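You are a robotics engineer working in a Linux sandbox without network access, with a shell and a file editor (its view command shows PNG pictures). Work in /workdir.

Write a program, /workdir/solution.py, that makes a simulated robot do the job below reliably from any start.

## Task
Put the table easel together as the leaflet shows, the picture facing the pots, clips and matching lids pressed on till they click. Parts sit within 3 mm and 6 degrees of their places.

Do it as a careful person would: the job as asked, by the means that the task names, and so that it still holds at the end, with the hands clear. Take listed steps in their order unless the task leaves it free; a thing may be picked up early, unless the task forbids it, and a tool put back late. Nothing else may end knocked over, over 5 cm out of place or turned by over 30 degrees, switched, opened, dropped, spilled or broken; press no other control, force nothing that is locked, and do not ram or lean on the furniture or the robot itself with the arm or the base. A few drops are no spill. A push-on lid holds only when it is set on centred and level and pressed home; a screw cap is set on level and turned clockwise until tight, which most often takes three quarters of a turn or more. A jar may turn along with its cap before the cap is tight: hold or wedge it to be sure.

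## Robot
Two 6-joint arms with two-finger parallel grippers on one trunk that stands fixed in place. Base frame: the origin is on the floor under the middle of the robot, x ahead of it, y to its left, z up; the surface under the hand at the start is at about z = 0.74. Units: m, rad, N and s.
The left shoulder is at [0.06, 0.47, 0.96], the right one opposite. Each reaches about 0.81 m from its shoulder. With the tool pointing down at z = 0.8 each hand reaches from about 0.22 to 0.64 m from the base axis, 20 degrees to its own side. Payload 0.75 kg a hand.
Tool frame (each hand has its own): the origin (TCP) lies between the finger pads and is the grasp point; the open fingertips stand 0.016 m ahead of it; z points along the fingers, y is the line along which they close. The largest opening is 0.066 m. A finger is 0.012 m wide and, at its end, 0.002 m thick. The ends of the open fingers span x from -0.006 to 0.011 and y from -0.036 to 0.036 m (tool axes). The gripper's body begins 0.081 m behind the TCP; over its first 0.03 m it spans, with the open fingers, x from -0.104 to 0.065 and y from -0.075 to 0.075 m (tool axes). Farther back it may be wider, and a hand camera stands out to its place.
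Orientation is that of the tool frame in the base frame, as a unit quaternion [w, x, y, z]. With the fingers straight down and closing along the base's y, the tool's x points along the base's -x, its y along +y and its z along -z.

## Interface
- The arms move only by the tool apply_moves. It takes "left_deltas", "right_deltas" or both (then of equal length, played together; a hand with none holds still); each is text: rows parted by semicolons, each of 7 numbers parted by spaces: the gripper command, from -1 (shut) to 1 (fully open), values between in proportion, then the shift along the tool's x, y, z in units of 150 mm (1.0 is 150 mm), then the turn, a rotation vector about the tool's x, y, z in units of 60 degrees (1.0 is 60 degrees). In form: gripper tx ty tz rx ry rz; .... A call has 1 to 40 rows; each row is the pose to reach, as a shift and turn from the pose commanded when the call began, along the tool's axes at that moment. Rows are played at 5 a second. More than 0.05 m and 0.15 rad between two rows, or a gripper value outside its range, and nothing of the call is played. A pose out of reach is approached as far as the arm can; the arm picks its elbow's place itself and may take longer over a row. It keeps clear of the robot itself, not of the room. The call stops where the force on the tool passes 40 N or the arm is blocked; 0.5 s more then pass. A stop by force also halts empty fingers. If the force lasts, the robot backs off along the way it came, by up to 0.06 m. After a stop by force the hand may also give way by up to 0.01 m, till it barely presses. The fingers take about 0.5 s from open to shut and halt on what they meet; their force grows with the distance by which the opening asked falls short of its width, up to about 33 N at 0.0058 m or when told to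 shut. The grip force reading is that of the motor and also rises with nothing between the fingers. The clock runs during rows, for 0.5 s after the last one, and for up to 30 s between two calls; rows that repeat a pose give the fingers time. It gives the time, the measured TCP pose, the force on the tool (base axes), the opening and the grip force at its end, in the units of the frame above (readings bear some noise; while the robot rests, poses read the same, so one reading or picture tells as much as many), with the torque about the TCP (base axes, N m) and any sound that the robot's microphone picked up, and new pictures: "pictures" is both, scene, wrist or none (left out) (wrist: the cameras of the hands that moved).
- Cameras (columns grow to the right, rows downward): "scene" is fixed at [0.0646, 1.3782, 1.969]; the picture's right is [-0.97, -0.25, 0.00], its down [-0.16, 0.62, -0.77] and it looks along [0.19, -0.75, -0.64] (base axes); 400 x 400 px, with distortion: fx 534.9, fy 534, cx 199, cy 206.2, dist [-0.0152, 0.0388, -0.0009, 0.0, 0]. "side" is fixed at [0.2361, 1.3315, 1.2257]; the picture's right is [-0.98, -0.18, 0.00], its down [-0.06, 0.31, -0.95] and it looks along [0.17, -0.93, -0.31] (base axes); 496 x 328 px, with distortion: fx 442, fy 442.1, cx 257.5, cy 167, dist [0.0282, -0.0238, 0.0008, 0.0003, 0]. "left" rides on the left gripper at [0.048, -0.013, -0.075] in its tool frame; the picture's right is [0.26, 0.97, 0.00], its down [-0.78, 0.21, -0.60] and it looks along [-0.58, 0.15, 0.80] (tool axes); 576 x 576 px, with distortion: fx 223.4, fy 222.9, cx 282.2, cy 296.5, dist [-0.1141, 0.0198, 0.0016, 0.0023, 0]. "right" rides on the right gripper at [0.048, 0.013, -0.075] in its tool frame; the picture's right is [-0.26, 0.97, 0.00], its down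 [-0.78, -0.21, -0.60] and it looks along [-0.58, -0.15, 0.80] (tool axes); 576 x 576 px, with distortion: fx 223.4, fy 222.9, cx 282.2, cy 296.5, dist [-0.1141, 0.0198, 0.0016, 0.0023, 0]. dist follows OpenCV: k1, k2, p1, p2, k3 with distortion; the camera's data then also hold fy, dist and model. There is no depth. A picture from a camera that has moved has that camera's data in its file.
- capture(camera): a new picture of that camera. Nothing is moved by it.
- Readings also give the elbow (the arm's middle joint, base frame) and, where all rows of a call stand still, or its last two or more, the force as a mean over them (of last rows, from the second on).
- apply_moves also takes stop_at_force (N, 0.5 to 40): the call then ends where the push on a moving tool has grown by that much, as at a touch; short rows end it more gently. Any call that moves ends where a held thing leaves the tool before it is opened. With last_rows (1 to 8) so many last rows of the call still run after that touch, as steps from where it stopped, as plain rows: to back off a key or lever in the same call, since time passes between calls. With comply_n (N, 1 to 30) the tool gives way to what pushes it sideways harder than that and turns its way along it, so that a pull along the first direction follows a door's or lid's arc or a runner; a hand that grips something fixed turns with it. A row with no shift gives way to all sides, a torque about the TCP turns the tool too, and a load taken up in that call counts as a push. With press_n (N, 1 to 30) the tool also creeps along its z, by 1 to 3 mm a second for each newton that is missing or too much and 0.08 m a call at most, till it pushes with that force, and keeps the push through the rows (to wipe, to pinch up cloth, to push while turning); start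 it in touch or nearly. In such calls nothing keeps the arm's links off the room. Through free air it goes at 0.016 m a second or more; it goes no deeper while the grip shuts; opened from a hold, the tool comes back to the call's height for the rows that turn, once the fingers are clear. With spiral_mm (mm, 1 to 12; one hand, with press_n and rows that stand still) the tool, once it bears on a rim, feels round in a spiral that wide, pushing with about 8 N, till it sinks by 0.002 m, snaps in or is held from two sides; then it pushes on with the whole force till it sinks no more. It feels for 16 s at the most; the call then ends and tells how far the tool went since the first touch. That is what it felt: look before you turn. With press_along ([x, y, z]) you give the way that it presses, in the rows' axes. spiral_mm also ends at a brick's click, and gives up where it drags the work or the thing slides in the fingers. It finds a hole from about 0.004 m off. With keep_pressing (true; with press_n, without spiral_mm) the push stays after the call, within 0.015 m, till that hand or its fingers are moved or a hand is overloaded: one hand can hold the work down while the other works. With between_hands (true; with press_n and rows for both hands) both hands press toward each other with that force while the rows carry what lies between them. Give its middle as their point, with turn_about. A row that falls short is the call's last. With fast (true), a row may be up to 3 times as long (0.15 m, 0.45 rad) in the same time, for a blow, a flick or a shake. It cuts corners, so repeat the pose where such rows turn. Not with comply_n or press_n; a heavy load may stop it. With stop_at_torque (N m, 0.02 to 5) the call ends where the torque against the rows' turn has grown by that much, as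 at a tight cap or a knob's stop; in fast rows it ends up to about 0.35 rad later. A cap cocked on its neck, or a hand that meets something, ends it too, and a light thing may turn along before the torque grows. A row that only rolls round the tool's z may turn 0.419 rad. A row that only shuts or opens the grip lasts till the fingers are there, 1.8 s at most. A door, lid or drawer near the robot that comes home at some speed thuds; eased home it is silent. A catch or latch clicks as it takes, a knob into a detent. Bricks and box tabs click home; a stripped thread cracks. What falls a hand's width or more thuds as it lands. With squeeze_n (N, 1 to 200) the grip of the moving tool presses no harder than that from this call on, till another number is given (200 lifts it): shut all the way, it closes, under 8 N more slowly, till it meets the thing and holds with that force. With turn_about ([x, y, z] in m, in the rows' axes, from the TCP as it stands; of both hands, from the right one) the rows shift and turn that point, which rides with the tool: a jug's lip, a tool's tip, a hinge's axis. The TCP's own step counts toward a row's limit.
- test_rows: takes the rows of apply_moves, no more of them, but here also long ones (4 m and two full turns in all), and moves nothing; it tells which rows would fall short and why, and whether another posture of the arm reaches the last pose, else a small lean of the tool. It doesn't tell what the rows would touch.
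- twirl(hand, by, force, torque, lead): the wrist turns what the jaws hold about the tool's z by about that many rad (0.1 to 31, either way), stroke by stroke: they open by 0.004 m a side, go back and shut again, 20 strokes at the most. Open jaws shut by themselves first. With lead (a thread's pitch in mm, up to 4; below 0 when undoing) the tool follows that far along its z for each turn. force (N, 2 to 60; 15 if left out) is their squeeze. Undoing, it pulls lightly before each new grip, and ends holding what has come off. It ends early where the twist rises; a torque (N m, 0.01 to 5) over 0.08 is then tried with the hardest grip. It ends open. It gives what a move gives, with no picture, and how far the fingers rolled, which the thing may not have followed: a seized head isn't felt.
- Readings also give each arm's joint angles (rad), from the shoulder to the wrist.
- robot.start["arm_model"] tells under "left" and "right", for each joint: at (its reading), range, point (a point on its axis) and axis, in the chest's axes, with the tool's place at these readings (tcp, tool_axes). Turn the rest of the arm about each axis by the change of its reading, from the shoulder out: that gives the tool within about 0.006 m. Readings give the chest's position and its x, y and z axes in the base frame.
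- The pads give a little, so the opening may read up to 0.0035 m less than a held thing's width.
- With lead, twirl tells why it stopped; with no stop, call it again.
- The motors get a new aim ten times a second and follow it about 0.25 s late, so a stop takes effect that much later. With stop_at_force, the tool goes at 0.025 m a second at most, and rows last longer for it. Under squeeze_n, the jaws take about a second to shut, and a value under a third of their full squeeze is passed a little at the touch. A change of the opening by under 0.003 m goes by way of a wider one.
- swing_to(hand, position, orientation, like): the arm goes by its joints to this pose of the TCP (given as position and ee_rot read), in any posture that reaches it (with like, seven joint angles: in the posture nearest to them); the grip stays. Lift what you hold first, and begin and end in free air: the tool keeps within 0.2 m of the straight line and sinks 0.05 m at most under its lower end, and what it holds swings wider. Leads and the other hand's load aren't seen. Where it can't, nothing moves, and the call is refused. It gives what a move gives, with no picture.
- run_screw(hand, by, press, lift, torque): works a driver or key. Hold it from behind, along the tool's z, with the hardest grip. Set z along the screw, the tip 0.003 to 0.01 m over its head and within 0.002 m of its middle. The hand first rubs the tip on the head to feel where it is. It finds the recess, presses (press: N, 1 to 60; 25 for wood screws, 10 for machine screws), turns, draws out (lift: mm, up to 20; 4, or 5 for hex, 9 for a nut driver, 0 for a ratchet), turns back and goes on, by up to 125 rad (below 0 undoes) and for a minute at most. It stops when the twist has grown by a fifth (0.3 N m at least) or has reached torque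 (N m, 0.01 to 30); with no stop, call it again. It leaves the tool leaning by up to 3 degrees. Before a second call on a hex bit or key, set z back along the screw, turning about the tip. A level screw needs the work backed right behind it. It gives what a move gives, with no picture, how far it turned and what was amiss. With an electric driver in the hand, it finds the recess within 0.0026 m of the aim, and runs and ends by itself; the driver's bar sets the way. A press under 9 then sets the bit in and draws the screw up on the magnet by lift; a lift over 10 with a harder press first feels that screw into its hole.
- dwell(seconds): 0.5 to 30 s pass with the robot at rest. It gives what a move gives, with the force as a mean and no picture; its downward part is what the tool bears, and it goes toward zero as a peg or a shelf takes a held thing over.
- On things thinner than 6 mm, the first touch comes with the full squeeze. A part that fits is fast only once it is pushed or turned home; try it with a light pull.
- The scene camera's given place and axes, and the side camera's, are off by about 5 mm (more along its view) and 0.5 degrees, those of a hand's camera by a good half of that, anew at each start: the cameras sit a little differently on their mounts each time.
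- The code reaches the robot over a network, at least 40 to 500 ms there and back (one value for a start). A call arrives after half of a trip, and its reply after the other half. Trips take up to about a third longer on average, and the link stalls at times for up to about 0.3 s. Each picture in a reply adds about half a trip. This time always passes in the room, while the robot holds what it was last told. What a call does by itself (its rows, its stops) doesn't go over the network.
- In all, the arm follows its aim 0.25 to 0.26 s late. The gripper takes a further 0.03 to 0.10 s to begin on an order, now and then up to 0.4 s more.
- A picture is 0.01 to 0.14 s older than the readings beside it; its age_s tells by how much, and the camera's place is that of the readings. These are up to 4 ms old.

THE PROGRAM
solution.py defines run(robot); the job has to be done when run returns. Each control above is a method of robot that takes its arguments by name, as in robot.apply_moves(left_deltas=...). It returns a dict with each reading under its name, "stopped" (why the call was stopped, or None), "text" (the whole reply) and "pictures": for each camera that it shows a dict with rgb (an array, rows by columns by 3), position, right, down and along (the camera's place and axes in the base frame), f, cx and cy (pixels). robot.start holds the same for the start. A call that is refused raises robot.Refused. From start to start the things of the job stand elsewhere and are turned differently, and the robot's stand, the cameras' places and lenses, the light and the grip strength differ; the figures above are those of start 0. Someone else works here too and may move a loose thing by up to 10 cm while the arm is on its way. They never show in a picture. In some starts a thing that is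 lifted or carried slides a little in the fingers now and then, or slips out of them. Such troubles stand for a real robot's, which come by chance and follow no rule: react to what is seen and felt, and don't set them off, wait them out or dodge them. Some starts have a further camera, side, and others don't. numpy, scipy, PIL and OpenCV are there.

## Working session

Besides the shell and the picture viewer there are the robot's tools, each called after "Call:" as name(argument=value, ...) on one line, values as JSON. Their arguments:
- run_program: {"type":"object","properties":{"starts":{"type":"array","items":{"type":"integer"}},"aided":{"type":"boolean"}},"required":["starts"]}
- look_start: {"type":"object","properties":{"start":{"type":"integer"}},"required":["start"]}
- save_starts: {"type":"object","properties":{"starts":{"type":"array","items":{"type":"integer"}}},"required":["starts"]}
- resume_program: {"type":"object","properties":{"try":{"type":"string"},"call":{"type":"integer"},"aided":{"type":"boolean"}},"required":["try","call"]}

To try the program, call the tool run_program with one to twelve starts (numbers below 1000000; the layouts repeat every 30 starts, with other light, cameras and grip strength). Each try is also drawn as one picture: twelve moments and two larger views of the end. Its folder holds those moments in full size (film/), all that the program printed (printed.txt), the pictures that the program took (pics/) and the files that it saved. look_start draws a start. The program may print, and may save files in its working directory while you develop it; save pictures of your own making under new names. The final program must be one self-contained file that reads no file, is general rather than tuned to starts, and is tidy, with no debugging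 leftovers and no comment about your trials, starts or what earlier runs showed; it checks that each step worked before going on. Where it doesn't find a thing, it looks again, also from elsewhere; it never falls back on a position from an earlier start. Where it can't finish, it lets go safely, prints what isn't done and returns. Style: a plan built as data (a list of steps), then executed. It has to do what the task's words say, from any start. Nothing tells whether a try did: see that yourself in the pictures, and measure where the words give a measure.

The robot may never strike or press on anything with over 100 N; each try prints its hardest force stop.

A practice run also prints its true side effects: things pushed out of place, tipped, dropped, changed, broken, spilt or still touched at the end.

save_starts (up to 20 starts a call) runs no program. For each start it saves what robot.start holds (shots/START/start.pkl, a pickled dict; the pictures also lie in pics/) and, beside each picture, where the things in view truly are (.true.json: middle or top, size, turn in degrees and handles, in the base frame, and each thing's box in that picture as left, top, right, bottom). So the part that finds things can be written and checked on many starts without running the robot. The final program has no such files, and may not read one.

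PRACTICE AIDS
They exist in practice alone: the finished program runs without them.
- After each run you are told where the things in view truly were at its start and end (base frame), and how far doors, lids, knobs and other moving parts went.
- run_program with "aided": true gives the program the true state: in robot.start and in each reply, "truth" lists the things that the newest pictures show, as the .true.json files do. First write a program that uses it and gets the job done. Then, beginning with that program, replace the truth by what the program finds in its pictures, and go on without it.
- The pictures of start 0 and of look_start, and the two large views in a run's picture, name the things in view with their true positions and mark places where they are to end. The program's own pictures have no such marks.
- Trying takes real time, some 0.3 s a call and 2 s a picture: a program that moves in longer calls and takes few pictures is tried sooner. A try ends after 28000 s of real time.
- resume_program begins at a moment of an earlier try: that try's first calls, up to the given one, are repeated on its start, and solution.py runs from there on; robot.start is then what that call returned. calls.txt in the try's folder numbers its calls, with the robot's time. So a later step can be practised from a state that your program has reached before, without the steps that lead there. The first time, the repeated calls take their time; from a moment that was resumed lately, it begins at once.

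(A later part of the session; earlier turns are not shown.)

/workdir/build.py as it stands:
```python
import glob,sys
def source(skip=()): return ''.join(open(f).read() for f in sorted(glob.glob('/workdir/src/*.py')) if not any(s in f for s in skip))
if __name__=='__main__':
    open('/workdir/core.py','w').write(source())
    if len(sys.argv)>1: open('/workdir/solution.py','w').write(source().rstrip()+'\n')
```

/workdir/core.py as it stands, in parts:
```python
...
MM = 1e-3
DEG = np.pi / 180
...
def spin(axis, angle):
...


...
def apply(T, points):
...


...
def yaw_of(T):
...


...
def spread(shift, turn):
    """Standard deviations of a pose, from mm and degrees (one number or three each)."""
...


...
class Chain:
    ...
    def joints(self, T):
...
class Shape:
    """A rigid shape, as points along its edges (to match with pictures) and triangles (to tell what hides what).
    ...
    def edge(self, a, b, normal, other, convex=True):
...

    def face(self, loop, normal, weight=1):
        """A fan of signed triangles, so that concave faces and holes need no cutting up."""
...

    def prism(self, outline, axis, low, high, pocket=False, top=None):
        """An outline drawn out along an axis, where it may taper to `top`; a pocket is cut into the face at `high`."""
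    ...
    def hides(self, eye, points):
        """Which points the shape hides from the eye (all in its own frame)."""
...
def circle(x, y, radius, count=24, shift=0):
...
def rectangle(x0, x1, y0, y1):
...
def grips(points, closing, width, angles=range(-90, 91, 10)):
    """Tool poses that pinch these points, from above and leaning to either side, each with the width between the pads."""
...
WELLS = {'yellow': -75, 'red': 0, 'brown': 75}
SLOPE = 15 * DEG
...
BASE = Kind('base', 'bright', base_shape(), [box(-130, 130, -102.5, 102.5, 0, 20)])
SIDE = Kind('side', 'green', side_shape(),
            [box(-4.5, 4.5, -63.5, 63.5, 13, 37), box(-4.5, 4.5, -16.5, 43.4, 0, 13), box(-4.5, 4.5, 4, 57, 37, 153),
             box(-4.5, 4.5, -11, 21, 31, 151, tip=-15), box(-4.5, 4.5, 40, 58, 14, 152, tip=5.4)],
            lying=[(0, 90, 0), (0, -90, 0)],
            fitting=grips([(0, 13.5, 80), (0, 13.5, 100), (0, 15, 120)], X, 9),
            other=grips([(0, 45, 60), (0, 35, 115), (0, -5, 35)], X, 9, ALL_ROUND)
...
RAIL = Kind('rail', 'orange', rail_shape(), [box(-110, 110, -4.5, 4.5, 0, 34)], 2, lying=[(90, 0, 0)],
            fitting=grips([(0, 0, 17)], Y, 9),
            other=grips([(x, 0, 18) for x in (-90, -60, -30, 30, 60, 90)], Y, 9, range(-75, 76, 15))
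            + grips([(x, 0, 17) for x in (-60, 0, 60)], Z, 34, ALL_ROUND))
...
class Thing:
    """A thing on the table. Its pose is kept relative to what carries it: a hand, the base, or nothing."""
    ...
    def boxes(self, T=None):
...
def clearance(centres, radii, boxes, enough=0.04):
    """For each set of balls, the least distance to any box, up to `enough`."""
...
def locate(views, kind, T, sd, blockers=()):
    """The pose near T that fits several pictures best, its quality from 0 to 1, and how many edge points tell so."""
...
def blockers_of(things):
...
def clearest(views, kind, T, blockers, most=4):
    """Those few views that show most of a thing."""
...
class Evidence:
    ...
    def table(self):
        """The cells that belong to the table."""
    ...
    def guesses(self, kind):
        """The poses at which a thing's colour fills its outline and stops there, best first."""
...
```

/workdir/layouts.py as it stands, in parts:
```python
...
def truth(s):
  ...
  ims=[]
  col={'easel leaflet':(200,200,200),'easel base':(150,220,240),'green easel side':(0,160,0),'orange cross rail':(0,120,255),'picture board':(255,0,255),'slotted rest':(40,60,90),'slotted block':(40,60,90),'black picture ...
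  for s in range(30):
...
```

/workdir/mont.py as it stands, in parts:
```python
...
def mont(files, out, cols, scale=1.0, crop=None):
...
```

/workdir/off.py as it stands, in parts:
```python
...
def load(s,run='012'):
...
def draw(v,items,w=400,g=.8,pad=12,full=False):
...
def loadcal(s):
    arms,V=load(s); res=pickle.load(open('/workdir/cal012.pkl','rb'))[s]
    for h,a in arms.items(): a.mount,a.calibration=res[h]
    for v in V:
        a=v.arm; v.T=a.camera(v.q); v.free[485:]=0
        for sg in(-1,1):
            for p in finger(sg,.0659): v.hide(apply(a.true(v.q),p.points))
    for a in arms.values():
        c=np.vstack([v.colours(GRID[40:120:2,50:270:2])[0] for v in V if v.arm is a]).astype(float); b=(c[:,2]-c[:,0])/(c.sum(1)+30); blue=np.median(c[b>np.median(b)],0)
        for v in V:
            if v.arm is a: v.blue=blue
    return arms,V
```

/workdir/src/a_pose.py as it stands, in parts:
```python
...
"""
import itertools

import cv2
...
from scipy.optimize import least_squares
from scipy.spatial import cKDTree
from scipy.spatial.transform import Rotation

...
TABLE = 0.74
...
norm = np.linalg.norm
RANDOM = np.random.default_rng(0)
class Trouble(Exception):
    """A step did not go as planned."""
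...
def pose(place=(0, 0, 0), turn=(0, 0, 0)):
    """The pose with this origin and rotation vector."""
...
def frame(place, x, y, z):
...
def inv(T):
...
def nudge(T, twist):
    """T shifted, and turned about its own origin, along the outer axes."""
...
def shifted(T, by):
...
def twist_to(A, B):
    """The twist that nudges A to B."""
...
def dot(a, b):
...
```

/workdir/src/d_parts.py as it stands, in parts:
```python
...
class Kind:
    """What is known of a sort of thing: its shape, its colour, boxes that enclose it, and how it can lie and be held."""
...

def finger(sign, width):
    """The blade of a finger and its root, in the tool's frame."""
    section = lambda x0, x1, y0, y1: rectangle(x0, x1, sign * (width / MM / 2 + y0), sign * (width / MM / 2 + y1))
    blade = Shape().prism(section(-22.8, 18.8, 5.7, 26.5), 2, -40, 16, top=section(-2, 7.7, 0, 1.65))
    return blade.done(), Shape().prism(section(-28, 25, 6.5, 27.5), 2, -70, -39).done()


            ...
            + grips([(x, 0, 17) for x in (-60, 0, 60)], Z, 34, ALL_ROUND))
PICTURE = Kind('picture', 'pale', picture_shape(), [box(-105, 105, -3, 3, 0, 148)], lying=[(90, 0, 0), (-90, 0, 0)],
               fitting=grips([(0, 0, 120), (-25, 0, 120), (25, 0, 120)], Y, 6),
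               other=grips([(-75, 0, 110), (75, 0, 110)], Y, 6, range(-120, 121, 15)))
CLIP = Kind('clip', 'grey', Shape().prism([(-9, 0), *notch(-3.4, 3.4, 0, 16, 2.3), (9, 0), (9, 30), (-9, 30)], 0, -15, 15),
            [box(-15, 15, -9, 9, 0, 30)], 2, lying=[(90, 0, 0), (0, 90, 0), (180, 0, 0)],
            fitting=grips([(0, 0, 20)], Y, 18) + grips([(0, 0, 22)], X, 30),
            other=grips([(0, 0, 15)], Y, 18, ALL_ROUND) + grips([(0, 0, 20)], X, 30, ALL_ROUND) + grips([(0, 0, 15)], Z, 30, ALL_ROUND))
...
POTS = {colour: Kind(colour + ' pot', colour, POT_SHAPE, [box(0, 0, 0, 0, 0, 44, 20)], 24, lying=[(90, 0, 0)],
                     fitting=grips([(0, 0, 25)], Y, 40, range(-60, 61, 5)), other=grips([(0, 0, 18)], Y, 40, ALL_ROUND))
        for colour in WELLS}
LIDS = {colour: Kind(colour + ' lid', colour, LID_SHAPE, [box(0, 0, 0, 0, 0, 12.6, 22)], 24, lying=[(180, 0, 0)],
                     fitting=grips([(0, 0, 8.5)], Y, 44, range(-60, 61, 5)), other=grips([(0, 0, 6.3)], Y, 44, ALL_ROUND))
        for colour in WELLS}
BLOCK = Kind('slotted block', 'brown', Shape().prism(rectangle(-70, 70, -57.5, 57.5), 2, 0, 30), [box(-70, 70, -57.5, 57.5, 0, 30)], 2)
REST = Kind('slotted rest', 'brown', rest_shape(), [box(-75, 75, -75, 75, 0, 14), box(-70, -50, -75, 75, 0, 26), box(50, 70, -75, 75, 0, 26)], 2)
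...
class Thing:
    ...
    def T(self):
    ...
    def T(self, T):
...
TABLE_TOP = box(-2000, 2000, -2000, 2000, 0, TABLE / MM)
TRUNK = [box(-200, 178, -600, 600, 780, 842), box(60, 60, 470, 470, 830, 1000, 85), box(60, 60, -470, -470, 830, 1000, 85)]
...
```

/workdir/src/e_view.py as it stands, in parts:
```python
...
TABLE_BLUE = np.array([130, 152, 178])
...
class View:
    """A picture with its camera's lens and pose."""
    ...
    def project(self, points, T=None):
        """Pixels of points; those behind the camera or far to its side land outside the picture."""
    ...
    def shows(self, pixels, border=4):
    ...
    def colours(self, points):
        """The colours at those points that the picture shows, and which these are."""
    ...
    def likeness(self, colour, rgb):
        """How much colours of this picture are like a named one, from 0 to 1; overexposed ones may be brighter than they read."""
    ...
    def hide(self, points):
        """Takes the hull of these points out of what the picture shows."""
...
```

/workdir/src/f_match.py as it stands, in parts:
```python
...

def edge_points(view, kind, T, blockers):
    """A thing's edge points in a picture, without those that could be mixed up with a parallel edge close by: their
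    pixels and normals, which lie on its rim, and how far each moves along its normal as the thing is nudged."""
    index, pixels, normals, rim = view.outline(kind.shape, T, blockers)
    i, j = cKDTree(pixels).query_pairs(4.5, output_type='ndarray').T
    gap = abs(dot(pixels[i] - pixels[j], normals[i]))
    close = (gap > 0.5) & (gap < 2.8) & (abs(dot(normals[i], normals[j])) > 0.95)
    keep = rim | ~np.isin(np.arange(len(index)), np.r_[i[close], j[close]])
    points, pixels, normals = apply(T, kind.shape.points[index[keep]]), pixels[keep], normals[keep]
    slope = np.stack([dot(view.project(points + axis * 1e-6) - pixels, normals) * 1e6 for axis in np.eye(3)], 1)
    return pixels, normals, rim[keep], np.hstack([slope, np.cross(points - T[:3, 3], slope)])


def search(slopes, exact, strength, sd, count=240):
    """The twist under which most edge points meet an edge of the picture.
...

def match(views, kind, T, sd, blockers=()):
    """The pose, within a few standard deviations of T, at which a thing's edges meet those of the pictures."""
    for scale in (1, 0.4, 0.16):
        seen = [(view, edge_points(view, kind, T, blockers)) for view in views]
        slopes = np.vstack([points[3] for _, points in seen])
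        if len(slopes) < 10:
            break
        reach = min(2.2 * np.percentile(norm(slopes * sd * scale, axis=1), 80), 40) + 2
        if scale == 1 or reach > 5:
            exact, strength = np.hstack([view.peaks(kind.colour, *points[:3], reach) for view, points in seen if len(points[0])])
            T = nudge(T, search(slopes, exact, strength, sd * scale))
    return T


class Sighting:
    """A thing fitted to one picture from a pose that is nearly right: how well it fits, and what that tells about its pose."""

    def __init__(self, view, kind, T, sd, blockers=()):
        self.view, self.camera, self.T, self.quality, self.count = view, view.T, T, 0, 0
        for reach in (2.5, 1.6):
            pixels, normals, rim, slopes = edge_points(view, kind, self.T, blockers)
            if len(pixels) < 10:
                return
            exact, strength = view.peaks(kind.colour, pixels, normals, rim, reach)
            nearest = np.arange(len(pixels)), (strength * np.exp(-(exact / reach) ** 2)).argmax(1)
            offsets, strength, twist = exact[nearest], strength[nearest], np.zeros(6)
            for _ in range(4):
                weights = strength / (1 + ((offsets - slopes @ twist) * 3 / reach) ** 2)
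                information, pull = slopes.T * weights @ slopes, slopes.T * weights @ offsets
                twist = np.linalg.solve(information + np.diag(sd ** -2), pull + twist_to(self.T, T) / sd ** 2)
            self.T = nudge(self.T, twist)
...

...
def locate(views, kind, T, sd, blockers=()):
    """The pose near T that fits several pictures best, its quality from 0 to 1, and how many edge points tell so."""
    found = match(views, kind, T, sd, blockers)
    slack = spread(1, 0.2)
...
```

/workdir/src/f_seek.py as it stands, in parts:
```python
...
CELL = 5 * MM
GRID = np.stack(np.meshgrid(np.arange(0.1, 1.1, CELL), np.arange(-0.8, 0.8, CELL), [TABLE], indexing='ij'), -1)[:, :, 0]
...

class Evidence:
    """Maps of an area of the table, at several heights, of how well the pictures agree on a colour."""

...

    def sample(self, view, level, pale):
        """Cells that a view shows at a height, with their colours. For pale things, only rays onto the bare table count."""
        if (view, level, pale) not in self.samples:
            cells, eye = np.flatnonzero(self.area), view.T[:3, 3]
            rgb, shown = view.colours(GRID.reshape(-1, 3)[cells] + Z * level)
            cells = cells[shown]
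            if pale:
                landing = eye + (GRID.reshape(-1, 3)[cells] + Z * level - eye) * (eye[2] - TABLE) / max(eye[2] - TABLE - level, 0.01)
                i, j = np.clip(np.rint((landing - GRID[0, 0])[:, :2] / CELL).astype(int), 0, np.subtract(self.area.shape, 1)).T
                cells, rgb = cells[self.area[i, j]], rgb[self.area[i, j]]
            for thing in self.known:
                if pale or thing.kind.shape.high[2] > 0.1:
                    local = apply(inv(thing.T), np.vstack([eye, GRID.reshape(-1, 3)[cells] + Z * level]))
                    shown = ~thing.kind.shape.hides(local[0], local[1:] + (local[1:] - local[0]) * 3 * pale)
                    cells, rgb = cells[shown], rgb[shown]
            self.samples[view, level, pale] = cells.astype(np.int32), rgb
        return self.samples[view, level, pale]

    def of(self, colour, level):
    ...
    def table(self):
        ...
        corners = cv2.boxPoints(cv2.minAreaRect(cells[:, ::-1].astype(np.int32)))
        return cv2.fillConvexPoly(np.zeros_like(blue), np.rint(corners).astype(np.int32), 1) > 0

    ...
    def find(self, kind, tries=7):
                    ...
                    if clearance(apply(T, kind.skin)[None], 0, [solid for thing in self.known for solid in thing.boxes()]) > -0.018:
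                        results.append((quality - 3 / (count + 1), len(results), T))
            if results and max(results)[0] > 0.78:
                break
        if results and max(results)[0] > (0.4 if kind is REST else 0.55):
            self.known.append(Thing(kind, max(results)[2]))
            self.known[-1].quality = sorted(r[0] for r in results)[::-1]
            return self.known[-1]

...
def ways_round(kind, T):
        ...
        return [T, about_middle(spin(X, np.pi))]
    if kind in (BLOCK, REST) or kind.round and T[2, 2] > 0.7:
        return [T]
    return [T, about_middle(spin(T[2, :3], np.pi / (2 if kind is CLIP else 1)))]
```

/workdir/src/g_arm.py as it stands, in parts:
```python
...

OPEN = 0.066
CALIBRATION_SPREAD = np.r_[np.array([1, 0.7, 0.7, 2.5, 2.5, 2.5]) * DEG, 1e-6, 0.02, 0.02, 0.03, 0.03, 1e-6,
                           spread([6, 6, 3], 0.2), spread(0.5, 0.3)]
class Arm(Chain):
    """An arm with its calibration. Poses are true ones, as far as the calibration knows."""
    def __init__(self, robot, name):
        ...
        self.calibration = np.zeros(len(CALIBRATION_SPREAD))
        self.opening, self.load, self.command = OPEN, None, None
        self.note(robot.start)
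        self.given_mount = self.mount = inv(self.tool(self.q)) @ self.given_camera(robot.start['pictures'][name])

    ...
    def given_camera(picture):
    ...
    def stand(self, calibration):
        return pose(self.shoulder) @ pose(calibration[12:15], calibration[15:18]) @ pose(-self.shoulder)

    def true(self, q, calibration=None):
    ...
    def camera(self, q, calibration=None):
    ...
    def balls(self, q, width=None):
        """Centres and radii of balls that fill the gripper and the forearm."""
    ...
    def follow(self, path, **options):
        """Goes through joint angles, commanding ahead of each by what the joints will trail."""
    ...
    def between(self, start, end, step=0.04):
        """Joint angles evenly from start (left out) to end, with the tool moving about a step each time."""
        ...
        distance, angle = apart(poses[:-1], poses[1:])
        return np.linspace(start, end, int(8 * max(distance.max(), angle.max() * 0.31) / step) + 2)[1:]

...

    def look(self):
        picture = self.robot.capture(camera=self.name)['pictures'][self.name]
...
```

```bash
cd /workdir && python3 - <<'E'
import layouts
print([ (s,[ (t['yaw'],t['tilt']) for t in layouts.truth(s) if 'picture board' in t['name']]) for s in range(30)])
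print([ (s,[ (t['yaw']) for t in layouts.truth(s) if 'side' in t['name']]) for s in range(30)])
p='/workdir/src/f_seek.py'; s=open(p).read()
s=s.replace('''    if kind in (BLOCK, REST) or kind.round and T[2, 2] > 0.7:
        return [T]
    return [T, about_middle(spin(T[2, :3], np.pi / (2 if kind is CLIP else 1)))]''','''    if kind.round and abs(T[2, 2]) > 0.7:
        return [T, about_middle(spin(X, np.pi))] if kind in LIDS.values() else [T]
    return [T, about_middle(spin(T[2, :3], np.pi / (2 if kind in (CLIP, BLOCK, REST) else 1)))]''')
s=s.replace("results.append((quality - 3 / (count + 1), len(results), T))","results.append((quality - 3 / (count + 1) + 0.15 * front_shown(views, kind, T), len(results), T))")
s=s.replace('''class Evidence:''','''def painted(views, colour, T, points, facing):
    """How much these points on a face have this colour, in the views that see that face."""
    views = [view for view in views if (view.T[:3, 3] - apply(T, points)[0]) @ T[:3, :3] @ facing > 0]
    return np.concatenate([[0], *[view.likeness(colour, view.colours(apply(T, points))[0]) for view in views]]).mean()


def front_shown(views, kind, T):
    return painted(views, 'yellow', T, np.insert(circle(-35, 84, 19), 1, -3, axis=1) * MM, -Y) if kind is PICTURE else 0


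class Evidence:''')
s=s.replace("(0.4 if kind is REST else 0.55)","0.52")
open(p,'w').write(s)
p='/workdir/src/d_parts.py'; s=open(p).read()
s=s.replace("24, lying=[(180, 0, 0)],","24,").replace("lying=[(90, 0, 0), (-90, 0, 0)],","lying=[(-90, 0, 0), (90, 0, 0)],")
open(p,'w').write(s)
E
python3 build.py
python3 t3.py 0 2 7 18 > o1.txt & python3 t3.py 9 21 26 29 > o2.txt; wait; cat o1.txt o2.txt
```

```text
[(0, [(-73.0, 0)]), (1, [(-90.0, 0)]), (2, [(-77.0, 0)]), (3, [(-112.0, 0)]), (4, [(-88.0, 0)]), (5, [(-75.0, 0)]), (6, [(-107.0, 0)]), (7, [(-111.0, 0)]), (8, [(-77.0, 0)]), (9, [(-91.0, 0)]), (10, [(-104.0, 0)]), (11, [(-110.0, 0)]), (12, [(-95.0, 0)]), (13, [(-80.0, 0)]), (14, [(-69.0, 0)]), (15, [(-63.0, 0)]), (16, [(-88.0, 0)]), (17, [(-77.0, 0)]), (18, [(-59.0, 0)]), (19, [(-89.0, 0)]), (20, [(-109.0, 0)]), (21, [(-76.0, 0)]), (22, [(-118.0, 0)]), (23, [(-66.0, 0)]), (24, [(-89.0, 0)]), (25, [(-100.0, 0)]), (26, [(-92.0, 0)]), (27, [(-97.0, 0)]), (28, [(-92.0, 0)]), (29, [(-100.0, 0)])]
[(0, [-89.0, -89.0]), (1, [-83.0, -83.0]), (2, [-72.0, -72.0]), (3, [-80.0, -80.0]), (4, [-93.0, -93.0]), (5, [-89.0, -89.0]), (6, [-114.0, -114.0]), (7, [-86.0, -86.0]), (8, [-116.0, -116.0]), (9, [-89.0, -89.0]), (10, [-87.0, -87.0]), (11, [-103.0, -103.0]), (12, [-57.0, -57.0]), (13, [-65.0, -65.0]), (14, [-73.0, -73.0]), (15, [-110.0, -110.0]), (16, [-111.0, -111.0]), (17, [-77.0, -77.0]), (18, [-96.0, -96.0]), (19, [-77.0, -77.0]), (20, [-90.0, -90.0]), (21, [-115.0, -115.0]), (22, [-79.0, -79.0]), (23, [-90.0, -90.0]), (24, [-88.0, -88.0]), (25, [-102.0, -102.0]), (26, [-83.0, -83.0]), (27, [-121.0, -121.0]), (28, [-81.0, -81.0]), (29, [-93.0, -93.0])]
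0 30 leat:81(53) side:81(36) side:79(36) slok:84(63) slot:76(44) pice:98(90) rail:87(80) rail:79(68) yelt:66(44) redt:74(45) brot:56(39) yeld:82(46) redd:84(49) brod:85(52) clip:80(29) clip:73(64)
2 32 leat:65(47) side:81(33) side:81(22) slok:90(68) slot:72(40) pice:107(90) rail:87(78) rail:84(72) yelt:67(49) redt:77(44) brot:67(53) yeld:82(48) redd:83(61) brod:89(55) clip:80(36) clip:87(42)
7 24 leat:81(53) side:84(24) side:83(20) slok:91(71) slot:71(38) pice:107(91) rail:90(84) rail:91(81)/3/1 yelt:84 redt:75(56) brot:67(48) yeld:84(56) redd:87(57) brod:87(60) clip:86(30) clip:90(41)
18 27 leat:85(64) side:87(28) side:83(33) slok:89(64) slot:73(43) pice:109(93) rail:88(81) rail:90(81) yelt:74(48) redt:75(38) brot:61(55) yeld:86(66) redd:87(50) brod:89(60) clip:82(31) clip:84(42)
9 24 leat:88(48) side:85(56) side:81(37) slok:89(67) slot:72(46) pice:103(82) rail:88(77) rail:92(82) yelt:85 redt:83 brot:63(51) yeld:89(47) redd:89(55) brod:87(50) clip:87(34) clip:87(45)
21 30 leat:67(56) side:83(31) side:83(28) slok:88(66) slot:64(41) pice:103(88) rail:80(72) rail:89(80) yelt:70(46) redt:78 brot:64(53) yeld:84(50) redd:87(52) brod:83(48) clip:84(44) clip:79(45)
26 25 leat:81(54) side:82(26) side:86(34) slok:92(69) slot:69(40) pice:106(91) rail:93(79) rail:NONE yelt:76(44) redt:77(45) brot:69(42) yeld:86(66) redd:87(59) brod:88(66) clip:90(35) clip:88(36)
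29 29 leat:75(50) side:84(31) side:83(29) slok:92(70) slot:69(39) pice:97(88) rail:94(85) rail:87(80)/12/1 yelt:75(48) redt:74(42) brot:72(49) yeld:88(59) redd:86(59) brod:88(60) clip:80(38) clip:87(36)
```

```bash
cd /workdir && cat > t4.py <<'E'
from off import *
s=26
arms,V=loadcal(s); TT=truth(s)
area=Evidence(V).table(); E=Evidence(V,[t for t in TT if t.kind not in (RAIL,)],area)
R=[t for t in TT if t.kind is RAIL]; print([t.T[:3,3].round(3) for t in R])
G=E.guesses(RAIL); print([(*(g[:3,3]*1e3).round().astype(int).tolist(),round(yaw_of(g)/DEG)) for g in G[:12]])
ims=[]
for t in R:
    bl=blockers_of(E.known); VV=clearest(V,RAIL,t.T,bl); T,q,n=locate(VV,RAIL,t.T,spread([9,9,8],[4,4,6]),bl); print(q,n,clearance(apply(T, RAIL.skin)[None], 0, [solid for thing in E.known for solid in thing.boxes()]))
    ims+=[draw(v,[(RAIL,T)],380) for v in VV]
mont(ims,'v/a.png',4)
E
python3 t4.py
```

```text
[array([0.416, 0.32 , 0.744]), array([0.502, 0.232, 0.754])]
[(415, 322, 744, -90), (385, 322, 744, 90), (395, 310, 740, 90), (475, -745, 740, 0), (480, -745, 740, 0), (500, -745, 740, 0), (505, -745, 740, 0), (510, -745, 740, 0), (515, -745, 740, 0), (520, -745, 740, 0), (505, 230, 740, 90), (554, 230, 744, -92)]
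0.9352868958177052 267 [0.01370371]
0.9493406762310282 387 [-0.00901693]
```

View /workdir/v/a.png

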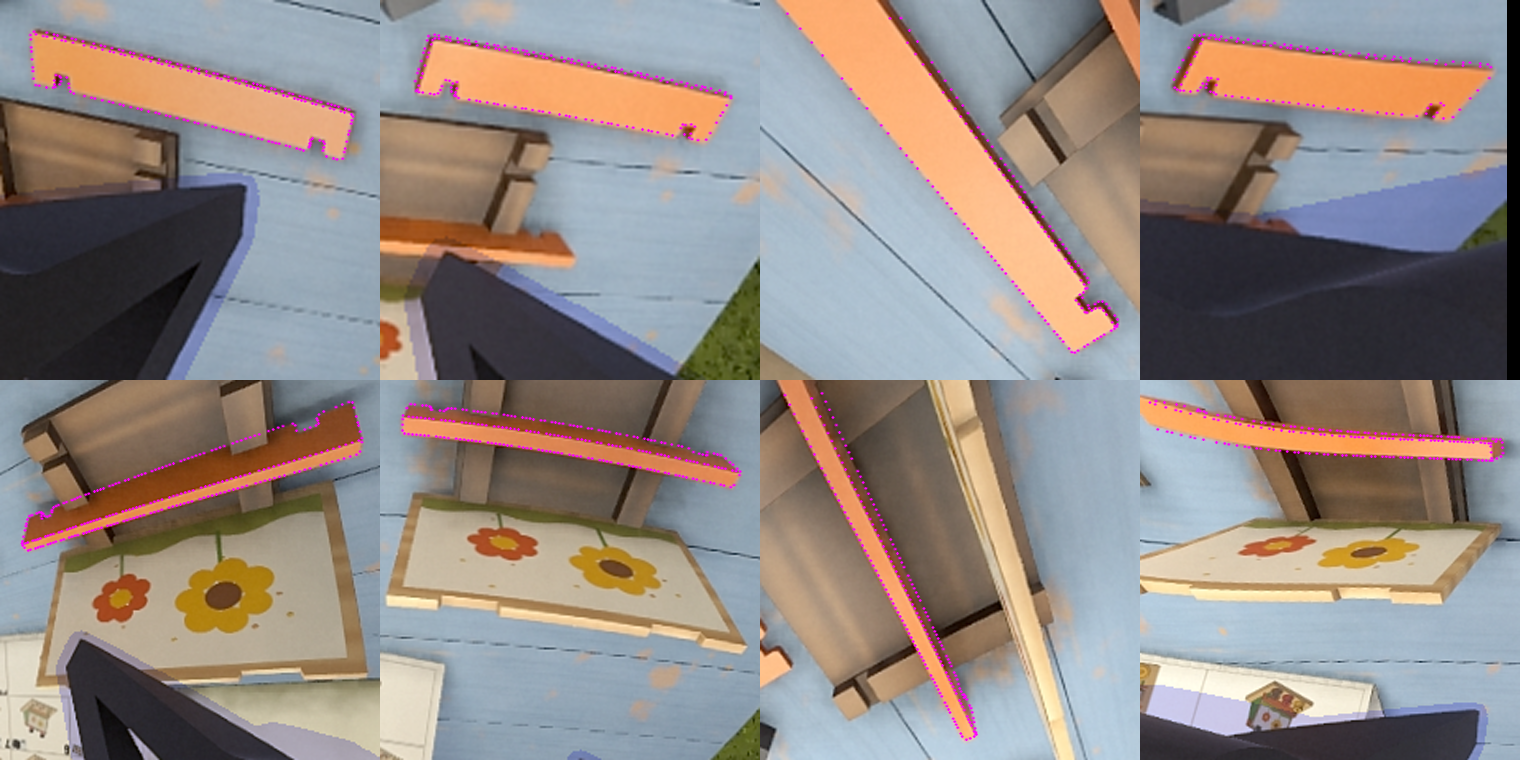

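```bash
cd /workdir && python3 - <<'E'
p='/workdir/src/f_seek.py'; s=open(p).read()
a=s.index('    def sample'); b=s.index('    def of(')
s=s[:a]+'''    def sample(self, view, level, pale):
        """Cells that a view shows at a height with the table behind them (for pale things, the bare table), and their colours."""
        if (view, level, pale) not in self.samples:
            cells, eye = np.flatnonzero(self.area), view.T[:3, 3]
            points = GRID.reshape(-1, 3)[cells] + Z * level
            landing = eye + (points - eye) * (eye[2] - TABLE) / max(eye[2] - TABLE - level, 0.01)
            i, j = np.clip(np.rint((landing - GRID[0, 0])[:, :2] / CELL).astype(int), 0, np.subtract(self.area.shape, 1)).T
            keep = np.flatnonzero(self.area[i, j] & view.shows(view.project(points)))
            for thing in self.known:
                if pale or thing.kind.shape.high[2] > 0.1:
                    local = apply(inv(thing.T), np.vstack([eye, (landing if pale else points)[keep]]))
                    keep = keep[~thing.kind.shape.hides(local[0], local[1:])]
            self.samples[view, level, pale] = cells[keep].astype(np.int32), view.colours(points[keep])[0]
        return self.samples[view, level, pale]

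'''+s[b:]
s=s.replace("return cv2.fillConvexPoly(np.zeros_like(blue), np.rint(corners).astype(np.int32), 1) > 0","return cv2.erode(cv2.fillConvexPoly(np.zeros_like(blue), np.rint(corners).astype(np.int32), 1), np.ones((5, 5))) > 0")
s=s.replace("            self.known[-1].quality = sorted(r[0] for r in results)[::-1]\n","            self.known[-1].quality = sorted(r[0] for r in results)[::-1]  # DEV\n")
open(p,'w').write(s)

p='/workdir/src/f_match.py'; s=open(p).read()
s=s.replace("def edge_points(view, kind, T, blockers):","def edge_points(view, kind, T, blockers, origin):").replace("as the thing is nudged.","per twist about an origin.").replace("np.cross(points - T[:3, 3], slope)","np.cross(points - origin, slope)")
s=s.replace("edge_points(view, kind, self.T, blockers)","edge_points(view, kind, self.T, blockers, self.T[:3, 3])")
a=s.index('def match'); b=s.index('class Sighting')
s=s[:a]+'''def match(views, parts, sd, blockers=()):
    """The motion, within a few standard deviations, that brings the edges of some parts (kind and pose) onto those of the pictures."""
    motion = np.eye(4)
    for scale in (1, 0.4, 0.16):
        first = motion @ parts[0][1]
        bodies = [(kind.shape, motion @ T) for kind, T in parts]
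        seen = [(view, kind, edge_points(view, kind, motion @ T, [*blockers, *bodies[:k], *bodies[k + 1:]], first[:3, 3]))
                for view in views for k, (kind, T) in enumerate(parts)]
        slopes = np.vstack([points[3] for *_, points in seen])
        if len(slopes) < 10:
            break
        reach = min(2.2 * np.percentile(norm(slopes * sd * scale, axis=1), 80), 40) + 2
        if scale == 1 or reach > 5:
            peaks = [view.peaks(kind.colour, *points[:3], reach) for view, kind, points in seen if len(points[0])]
            motion = nudge(first, search(slopes, *np.hstack(peaks), sd * scale)) @ inv(parts[0][1])
    return motion


'''+s[b:]
s=s.replace("found = match(views, kind, T, sd, blockers)","found = match(views, [(kind, T)], sd, blockers) @ T")
open(p,'w').write(s)

p='/workdir/src/e_view.py'; s=open(p).read()
s=s.rstrip()+'''

    def hide_balls(self, centres, radii):
        ranges = norm(centres - self.T[:3, 3], axis=1)
        ahead = (centres - self.T[:3, 3]) @ self.T[:3, 2] > 0.4 * ranges
        for pixel, radius in zip(self.project(centres[ahead]), (radii / ranges)[ahead] * self.focal[0]):
            cv2.circle(self.free, pixel.astype(int).tolist(), int(1.15 * radius) + 2, 0, -1)


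'''
open(p,'w').write(s)

p='/workdir/src/g_arm.py'; s=open(p).read()
s=s.replace("""        self.opening, self.load, self.command = OPEN, None, None
""","""        self.trim = np.eye(4)  # what the last pictures added to the calibration, good for poses nearby
        self.opening, self.load, self.command, self.blue = OPEN, None, None, TABLE_BLUE
""")
s=s.replace("return pose(self.shoulder) @ pose(calibration[12:15]","return self.trim @ pose(self.shoulder) @ pose(calibration[12:15]")
s=s.replace("return np.linspace(start, end, int(8 * max(distance.max(), angle.max() * 0.31) / step) + 2)[1:]","return np.linspace(start, end, int(max(8 * distance.max(), 2.5 * angle.max(), 0.2 * abs(end - start).max()) / step) + 2)[1:]")
a=s.index('    def look(self)')
s=s[:a]+'''    def look(self, other):
        """A picture, with this hand and the other arm masked out."""
        picture = self.robot.capture(camera=self.name)['pictures'][self.name]
        self.q = self.joints(self.given_camera(picture) @ inv(self.given_mount))
        view = View(picture, self.camera(self.q), self.blue)
        view.arm, view.q = self, self.q
        view.free[int(0.84 * view.size[1]):] = 0
        for arm, sign in itertools.product((self, other), (-1, 1)):
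            for part in finger(sign, arm.width):
                view.hide(apply(arm.T, part))
        centres, radii = other.balls(other.q)
        view.hide_balls(centres[radii > 0], radii[radii > 0])
        return view

    def find_camera(self, views):
        """Corrects the camera's place on the hand from where its pictures show the open fingertips."""
        shifts = []
        for view in views:
            bare = copy.copy(view)
            bare.T, bare.free = self.mount, np.ones_like(view.free)
            tips = match([bare], [(FINGERTIPS, np.eye(4))], spread(3.5, 0.01))
            shifts.append(Sighting(bare, FINGERTIPS, tips, spread(3.5, 0.01)).T[:3, 3])
        self.mount = shifted(self.mount, -np.median(shifts, 0))


'''
open(p,'w').write(s)

p='/workdir/src/d_parts.py'; s=open(p).read()
a=s.index('def finger('); b=s.index('PINCH =')
s=s[:a]+'''def finger_section(sign, width, x0, x1, y0, y1):
    return rectangle(x0, x1, sign * (width / MM / 2 + y0), sign * (width / MM / 2 + y1))


def finger(sign, width):
    """The corners of a finger's blade and of its root, in the tool's frame."""
    layer = lambda z, *bounds: np.insert(finger_section(sign, width, *bounds), 2, z, axis=1) * MM
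    return (np.vstack([layer(16, *BLADE_TIP), layer(-40, *BLADE_ROOT)]), np.vstack([layer(z, -28, 25, 6.5, 27.5) for z in (-39, -70)]))


def fingertips_shape():
    shape = Shape()
    for sign in (-1, 1):
        shape.prism(finger_section(sign, OPEN, *BLADE_ROOT), 2, -40, 16, top=finger_section(sign, OPEN, *BLADE_TIP))
    shape.edges = [edge for edge in shape.edges if edge[2] > -26 * MM]
    return shape


OPEN = 0.066
BLADE_TIP, BLADE_ROOT = (-2, 7.7, 0, 1.65), (-22.8, 18.8, 5.7, 26.5)
FINGERTIPS = Kind('fingertips', None, fingertips_shape(), [])
FINGERTIPS.shape.sharp[:] = False
'''+s[b:]
open(p,'w').write(s)
p='/workdir/src/g_arm.py'; s=open(p).read(); s=s.replace("OPEN = 0.066\n",""); open(p,'w').write(s)
p='/workdir/src/a_pose.py'; s=open(p).read(); s=s.replace("import itertools\n","import copy\nimport itertools\n").replace("from scipy.spatial import cKDTree","from scipy.sparse.csgraph import dijkstra\nfrom scipy.spatial import cKDTree"); open(p,'w').write(s)
p='/workdir/off.py'; s=open(p).read(); s=s.replace("v.hide(apply(a.true(v.q),p.points))","v.hide(apply(a.true(v.q),p))"); open(p,'w').write(s)
E
cat > src/h_room.py <<'E'
# ---------------------------------------------------------------- moving among the things

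MARGIN = 0.022


def aimed(place, heading, lean, roll):
    """A tool pose that leans from straight down toward a heading (degrees)."""
    return pose(place) @ spin(Z, heading * DEG) @ spin(Y, np.pi - lean * DEG) @ spin(Z, roll * DEG)


class Room:
    """The two arms and the things on the table, and ways for an arm to get about without touching any."""

    def __init__(self, robot):
        self.robot, self.arms, self.things = robot, [Arm(robot, 'right'), Arm(robot, 'left')], []

    def other(self, arm):
        return self.arms[arm is self.arms[0]]

    def all(self, *kinds):
        return [thing for thing in self.things if thing.kind in kinds]

    def solids(self, *without):
        return [TABLE_TOP, *TRUNK, *[solid for thing in self.things if thing not in without for solid in thing.boxes()]]

    def space(self, arm, q, solids, width=None):
        """For joint angles, how far the arm and its load stay from the solids and from the other arm."""
        centres, radii = arm.balls(q, width)
        others, other_radii = self.other(arm).balls(self.other(arm).q)
        if arm.load:
            centres = np.concatenate([centres, apply(arm.true(q) @ arm.load.relative, arm.load.kind.skin)], 1)
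            radii = np.r_[radii, np.zeros(len(arm.load.kind.skin))]
        least = clearance(centres, radii, solids)
        near = norm(centres - others.mean(0), axis=2).min(1) < 0.45
        gaps = cdist(centres[near, ::2].reshape(-1, 3), others[::2]) - other_radii[::2]
        least[near] = np.minimum(least[near], (gaps.min(1).reshape(-1, len(radii[::2])) - radii[::2]).min(1, initial=1) - 0.02)
        return least

    def route(self, arm, goal):
        """Joint angles to pass through on a short, free way to the goal; None if none is found."""
        ends, solids = np.array([arm.q, goal]), self.solids(arm.load)
        tools, space = arm.true(ends), self.space(arm, ends, solids)
        tilt = lambda q: np.arccos(np.clip((arm.true(q) @ arm.load.relative)[:, 2, 2], -1, 1))

        def free(q):
            away = norm(arm.true(q)[:, None, :3, 3] - tools[:, :3, 3], axis=2)
            roomy = self.space(arm, q, solids) >= np.minimum(MARGIN, (space - np.maximum(0.15 * space, MM) + 0.2 * away).min(1))
            return roomy & (tilt(q) < tilt(ends).max() + 20 * DEG) if arm.load and arm.load.kind in POTS.values() else roomy

        for count in (0, 40, 120, 300):
            share = RANDOM.uniform(-0.4, 1.4, (count, 1)).clip(0, 1)
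            vias = np.concatenate([arm.true(ends[0] + share * (ends[1] - ends[0])), nudge(tools[0], share * twist_to(*tools))]) if count else tools[:0]
            scatter = RANDOM.normal(size=(len(vias), 6)) * spread(count / 3, count / 15) * RANDOM.random((len(vias), 1))
            scatter[:, 2] = RANDOM.uniform(0.01, 0.25, len(vias))
            scatter[:, :3] -= vias[:, :3, 2] * RANDOM.uniform(-0.08, 0.08, (len(vias), 1)).clip(0)
            ease, q = arm.ease(nudge(vias, scatter)) if count else (np.zeros(0), ends[:0])
            nodes = np.vstack([ends, q[ease > 0][free(q[ease > 0])]]) if (ease > 0).any() else ends
            costs = cdist(*[nodes * [0.5, 0.5, 0.4, 0.25, 0.3, 0.25]] * 2) + 0.05
            checked = set()
            while len(checked) < 10 + count:
                lengths, previous = dijkstra(costs, indices=1, return_predecessors=True)
                if lengths[0] == np.inf:
                    break
                chain = [0]
                while chain[-1] != 1:
                    chain.append(previous[chain[-1]])
                for i, j in set(zip(chain, chain[1:])) - checked:
                    checked.add((i, j))
                    if not free(arm.between(nodes[i], nodes[j], 0.015)).all():
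                        costs[i, j] = costs[j, i] = np.inf
                        break
                else:
                    return nodes[chain]

    def travel(self, arm, goal):
        """Goes to joint angles by a free way."""
        arm.trim = np.eye(4)
        nodes = self.route(arm, goal)
        if nodes is None:
            raise Trouble(f'the {arm.name} arm finds no free way')
        legs = [np.vstack([arm.between(start, end), end]) for start, end in zip(nodes, nodes[1:])]
        stopped = arm.follow(np.vstack(legs)[:-1])
        if stopped or abs(arm.q - goal).max() > 0.1:
            raise Trouble(f'the {arm.name} arm was held up: {stopped}')

    def viewpoints(self, arm, points, ranges, without=(), liking=lambda directions: 0):
        """Joint angles from which the arm's camera shows these points well, best first."""
        middle = points.mean(0)
        azimuth, elevation, distance = [a.ravel() for a in np.meshgrid(np.arange(0, 360, 15) * DEG, np.arange(15, 90, 14) * DEG, ranges)]
        sights = spin(Z, azimuth) @ spin(Y, np.pi / 2 + elevation)
        eyes = middle - sights[:, :3, 2] * distance[:, None]
        cameras = shifted(sights, eyes)[:, None] @ spin(Z, np.arange(0, 360, 20) * DEG) @ spin(X, -28 * DEG)
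        ease, q = arm.ease(cameras @ inv(arm.mount))
        usable = np.nonzero(ease > 0.005)
        space = np.full(ease.shape, -1.0)
        space[usable] = self.space(arm, q[usable], self.solids(arm.load), OPEN)
        merits = np.where(space > MARGIN, np.minimum(space, 0.035) * 5 + np.minimum(ease, 0.03) * 3 - 0.06 * abs(q - arm.q).max(-1), -9)
        centres, radii = self.other(arm).balls(self.other(arm).q)
        found = []
        for k in np.flatnonzero(merits.max(1) > -9):
            rays = points - eyes[k]
            along = np.clip((centres - eyes[k]) @ rays.T / dot(rays, rays), 0, 1)
            hidden = (norm(centres[:, None] - eyes[k] - along[..., None] * rays, axis=2) < radii[:, None] + 3 * MM).any(0)
            for shape, T in blockers_of(thing for thing in self.things if thing not in without):
                local = apply(inv(T), np.vstack([eyes[k], points]))
                hidden |= shape.hides(local[0], local[1:])
            merit = merits[k].max() + 1.5 * (1 - hidden.mean()) - 0.5 * np.log(distance[k]) + liking(-sights[k, :3, 2])
            found.append((merit, k, q[k, merits[k].argmax()]))
        return [q for *_, q in sorted(found, reverse=True)]

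    def visit(self, arm, choices):
        """Goes to the first of some joint angles that can be got to; False if none can."""
        for q in choices[:4]:
            if self.route(arm, q) is not None:
                self.travel(arm, q)
                return True
        return False


E
sed -i 's/^from scipy.spatial.transform/from scipy.spatial.distance import cdist\nfrom scipy.spatial.transform/' src/a_pose.py
python3 build.py
python3 t3.py 0 26 21 > o1.txt & python3 t3.py 19 28 5 > o2.txt; wait; cat o1.txt o2.txt
```

```text
0 33 leat:80(55) side:81(36) side:79(28) slok:83(62) slot:76(44) pice:98(90) rail:87(85) rail:79(74) yelt:66(42) redt:74(44) brot:57(38) yeld:80(46) redd:84(50) brod:85(52) clip:85(30) clip:73(63)
26 30 leat:83(55) side:82(26) side:85(37) slok:92(70) slot:69(40) pice:106(91) rail:93(79) rail:95(86) yelt:77(46) redt:76(44) brot:69(46) yeld:85(67) redd:88(59) brod:88(66) clip:90(34) clip:87(41)
21 30 leat:78(57) side:83(32) side:84(29) slok:88(66) slot:64(41) pice:104(88) rail:81(71) rail:89(80) yelt:70(45) redt:78 brot:64(45) yeld:85(49) redd:87(53) brod:83(50) clip:84(45) clip:78(47)
19 36 leat:80(56) side:77(76)/3/0 side:88(76)/3/1 slok:77(58)/3/0 slot:70(35) pice:105(88) rail:96(81) rail:94(86) yelt:71(42)/4/0 redt:67(44) brot:65(36) yeld:85(48)/3/0 redd:90(51) brod:81(57)/3/4 clip:79(34) clip:81(32)
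28 28 leat:83(36)/21/2 side:82(30) side:79(28)/3/0 slok:90(73) slot:66(33) pice:100(87) rail:87(76)/4/1 rail:91(82)/3/3 yelt:74(51)/3/5 redt:68(53) brot:66(45) yeld:84(54) redd:86(50) brod:79(60)/3/5 clip:87(37) clip:83(36)
5 29 leat:85(62) side:84(76) side:81(26) slok:91(56) slot:77(55) pice:102(87)/3/0 rail:95(85) rail:91(80)/3/0 yelt:84 redt:78 brot:70(37) yeld:88(58)/3/0 redd:88(63)/3/3 brod:88(48) clip:88(31) clip:58(54)/3/89
```

```bash
cd /workdir && cat >> src/h_room.py <<'E'
E
python3 - <<'E'
p='/workdir/src/h_room.py'; s=open(p).read().rstrip()+'''

    def holds(self, arm, kind, T, way, solids, grips):
        """How much room and reach (m; none if negative) some grips leave for a thing at T, under each of its symmetries.

        The hand comes or goes open along its fingers, and shut along `way`."""
        tools = (T @ kind.symmetries)[:, None] @ kind.grips[grips]
        ease, q = arm.ease(np.array([tools, tools @ pose(-Z * BACK / 2), tools @ pose(-Z * BACK), shifted(tools, way)]))
        merits = np.minimum(ease.min(0) / 2, 0.012)
        solids = solids + Thing(kind, T).boxes()
        for k in range(4):
            usable = np.nonzero(merits > 0)
            if len(usable[0]):
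                centres, radii = arm.balls(q[k][usable], np.minimum(kind.widths[grips][usable[1]] + 2 * PLAY, OPEN))
                own = len(kind.boxes)
                space = np.minimum(clearance(centres, radii, solids[:-own], 0.015), clearance(centres, radii, solids[-own:], 0.015) * 2 if k < 3 else 1)
                merits[usable] = np.minimum(merits[usable], space - MM)
        return merits


'''
s=s.replace("MARGIN = 0.022\n","MARGIN = 0.022  # kept from all things while travelling\nBACK = 0.06  # how far from a thing the hand begins to reach for it\nPLAY = 0.006  # the least gap between an open finger and the thing\n")
open(p,'w').write(s)
E
python3 build.py
cat > feas.py <<'E'
from off import *
import layouts
def room0():
    st,_=pickle.load(open('/workdir/runs/012_start0/survey.pkl','rb')); return Room(types.SimpleNamespace(start=st))
PIC=pose(np.array([0,-.6,44.6])*MM)@spin(X,-SLOPE)
GOALS=[(SIDE,pose((-.09,.0289,.007)),.03),(SIDE,pose((.09,.0289,.007)),.03),(RAIL,pose((0,.05935,.1378)),.035),(RAIL,pose((0,-.01365,.0217)),.035),(PICTURE,PIC,.03),(CLIP,PIC@pose((-.06,0,.127)),.035),(CLIP,PIC@pose((.06,0,.127)),.035)]
GOALS+=[(POTS[c],pose((x*MM,-.0675,.008)),.03) for c,x in WELLS.items()]+[(LIDS[c],pose((x*MM,-.0675,.043)),.025) for c,x in WELLS.items()]
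def table(R,B):
    solids=[TABLE_TOP,*TRUNK,*Thing(BASE,B).boxes()]; out=[]
    for k,G,d in GOALS:
        T=B@G; out.append([R.holds(a,k,T,T[:3,2]*d,solids,np.flatnonzero(k.fitting)) for a in R.arms]); solids+=Thing(k,T).boxes()
    return out
if __name__=='__main__':
  R=room0()
  for x,y in [(.38,0),(.45,0),(.52,0),(.45,-.07),(.45,.07)]:
    for yaw in (-110,-90,-65,-40,-20,0):
        t0=time.time(); B=pose((x,y,TABLE))@spin(Z,yaw*DEG); o=table(R,B)
        print(x,y,'%4d'%yaw,*['R:' ]+['%3d'%(m[0].max(0)>.003).sum() for m in o],' L:',*['%3d'%(m[1].max(0)>.003).sum() for m in o],round(time.time()-t0,1))
E
python3 feas.py
```

```text
0.38 0 -110 R:   0  62  18   4   0   6  26  26  30  24  28  32  36  L:  44  21   8   6   0  10   0  48  34  34  50  44  42 2.0
0.38 0  -90 R:   0  53  16   6   0   2  22  28  30  32  34  42  44  L:  53   0  16   6   0  22   0  36  28  24  44  42  34 1.9
0.38 0  -65 R:  24  36   4   6   0   0   6  46  48  44  44  48  50  L:  69   0  18   4   0  24   8  26  30  18  30  32  26 2.1
0.38 0  -40 R:  20   8   0   6   0   0   0  48  48  48  46  48  50  L:  91   0  12   4   0   8   6  16  26  14  24  36  22 2.0
0.38 0  -20 R:  10  30   0   6   0   0   0  48  48  48  46  50  50  L:  72  21  22   4   0  28  16  18  24   0  22  28  12 1.9
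0.38 0    0 R:  40  29   8   6   0  10   0  48  48  48  50  50  50  L:  54  48  22   4   0  28  18  10   0   0  20  22   0 1.7
0.45 0 -110 R:   0  51  12   4   0   2  22  28  42  38  24  42  42  L:  32  20   0   0   0   0   0  48  46  34  50  46  40 1.9
0.45 0  -90 R:   0  46   8   2   0   0  14  32  46  44  30  48  46  L:  46   0   8   2   0  14   0  46  40  26  46  46  28 1.9
0.45 0  -65 R:  22  30   0   0   0   0   0  46  48  48  44  48  50  L:  54   0  12   2   0  22   0  40  32  10  42  40  22 1.9
0.45 0  -40 R:   9   8   0   0   0   0   0  48  48  48  46  48  50  L:  76   0   6   0   0   8   2  32  24   0  40  34  10 1.8
0.45 0  -20 R:  15  27   0   0   0   0   0  48  48  46  50  50  48  L:  64   0  18   0   0  28   8  12   8   0  36  26   0 1.5
0.45 0    0 R:  43   0   2   2   0   6   0  48  48  38  50  50  40  L:  56  31  20   0   0  28  12   2   0   0  30   0   0 1.2
0.52 0 -110 R:   0  40   4   0   0   0  14   8  34  48  14  36  50  L:  23   0   0   0   0   0   0  48  42  34  50  44  36 1.3
0.52 0  -90 R:   0  35   0   0   0   0   2  26  40  48  28  40  50  L:  35   0   0   0   0   2   0  48  40  24  50  40  28 1.3
0.52 0  -65 R:  10  13   0   0   0   0   0  38  44  48  38  44  50  L:  39   0   8   0   0  16   0  48  18   0  50  30  14 1.3
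0.52 0  -40 R:   3   6   0   0   0   0   0  44  44  42  46  44  44  L:   0   0   4   0   0   6   0  44  12   0  46  22   0 1.1
0.52 0  -20 R:  23   2   0   0   0   0   0  48  42  34  50  44  36  L:  53   0  12   0   0  22   4   4   0   0  34  10   0 1.0
0.52 0    0 R:  35   0   0   0   0   2   0  48  40  26  50  42  28  L:  51   0  12   0   0  26   4   0   0   0  10   0   0 0.8
0.45 -0.07 -110 R:   0  62  16   6   0   6  26  42  46  40  40  48  44  L:  31   0   0   0   0   0   0  48  40  22  50  42  28 1.8
0.45 -0.07  -90 R:  23  52  12   6   0   2  18  44  46  40  42  48  46  L:  34   0   2   0   0   6   0  44  28   8  46  34  16 1.8
0.45 -0.07  -65 R:  33  16   0   6   0   0   0  48  48  48  46  48  50  L:  25   0   8   0   0  18   0  36  14   0  40  26   0 1.9
0.45 -0.07  -40 R:   9  17   0   6   0   0   0  48  48  48  46  48  50  L:  34   0   8   0   0   6   0   6   0   0  30  18   0 1.7
0.45 -0.07  -20 R:  20  33   2   6   0   0   0  48  48  48  50  50  50  L:  51   0  12   0   0  26   4   0   0   0  20   0   0 1.6
0.45 -0.07    0 R:  52  26  12   6   0  18   0  48  48  48  50  50  50  L:  47   7  10   0   0  26   4   0   0   0   0   0   0 1.4
0.45 0.07 -110 R:   0  32   8   0   0   0  16   0  30  36   0  28  42  L:  31  33   4   6   0   2   0  48  48  38  50  46  46 1.9
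0.45 0.07  -90 R:   0  34   2   0   0   0   6  22  34  44  18  36  46  L:  52  23  12   6   0  18   0  48  46  40  46  46  40 1.9
0.45 0.07  -65 R:   0  26   0   0   0   0   0  30  42  48  28  42  50  L:  65   0  20   6   0  26   4  46  42  30  46  46  36 2.0
0.45 0.07  -40 R:   6   2   0   0   0   0   0  40  42  42  38  44  44  L:  98   0   8   4   0  12   4  42  34  20  44  44  28 1.7
0.45 0.07  -20 R:   4  12   0   0   0   0   0  46  42  38  48  44  38  L:  81   0  22   6   0  20  10  40  32  12  40  40  22 1.4
0.45 0.07    0 R:  32   0   0   0   0   0   0  48  40  30  50  40  32  L:  65  44  22   6   0  28  16  14  26   0  40  38  10 1.4
```

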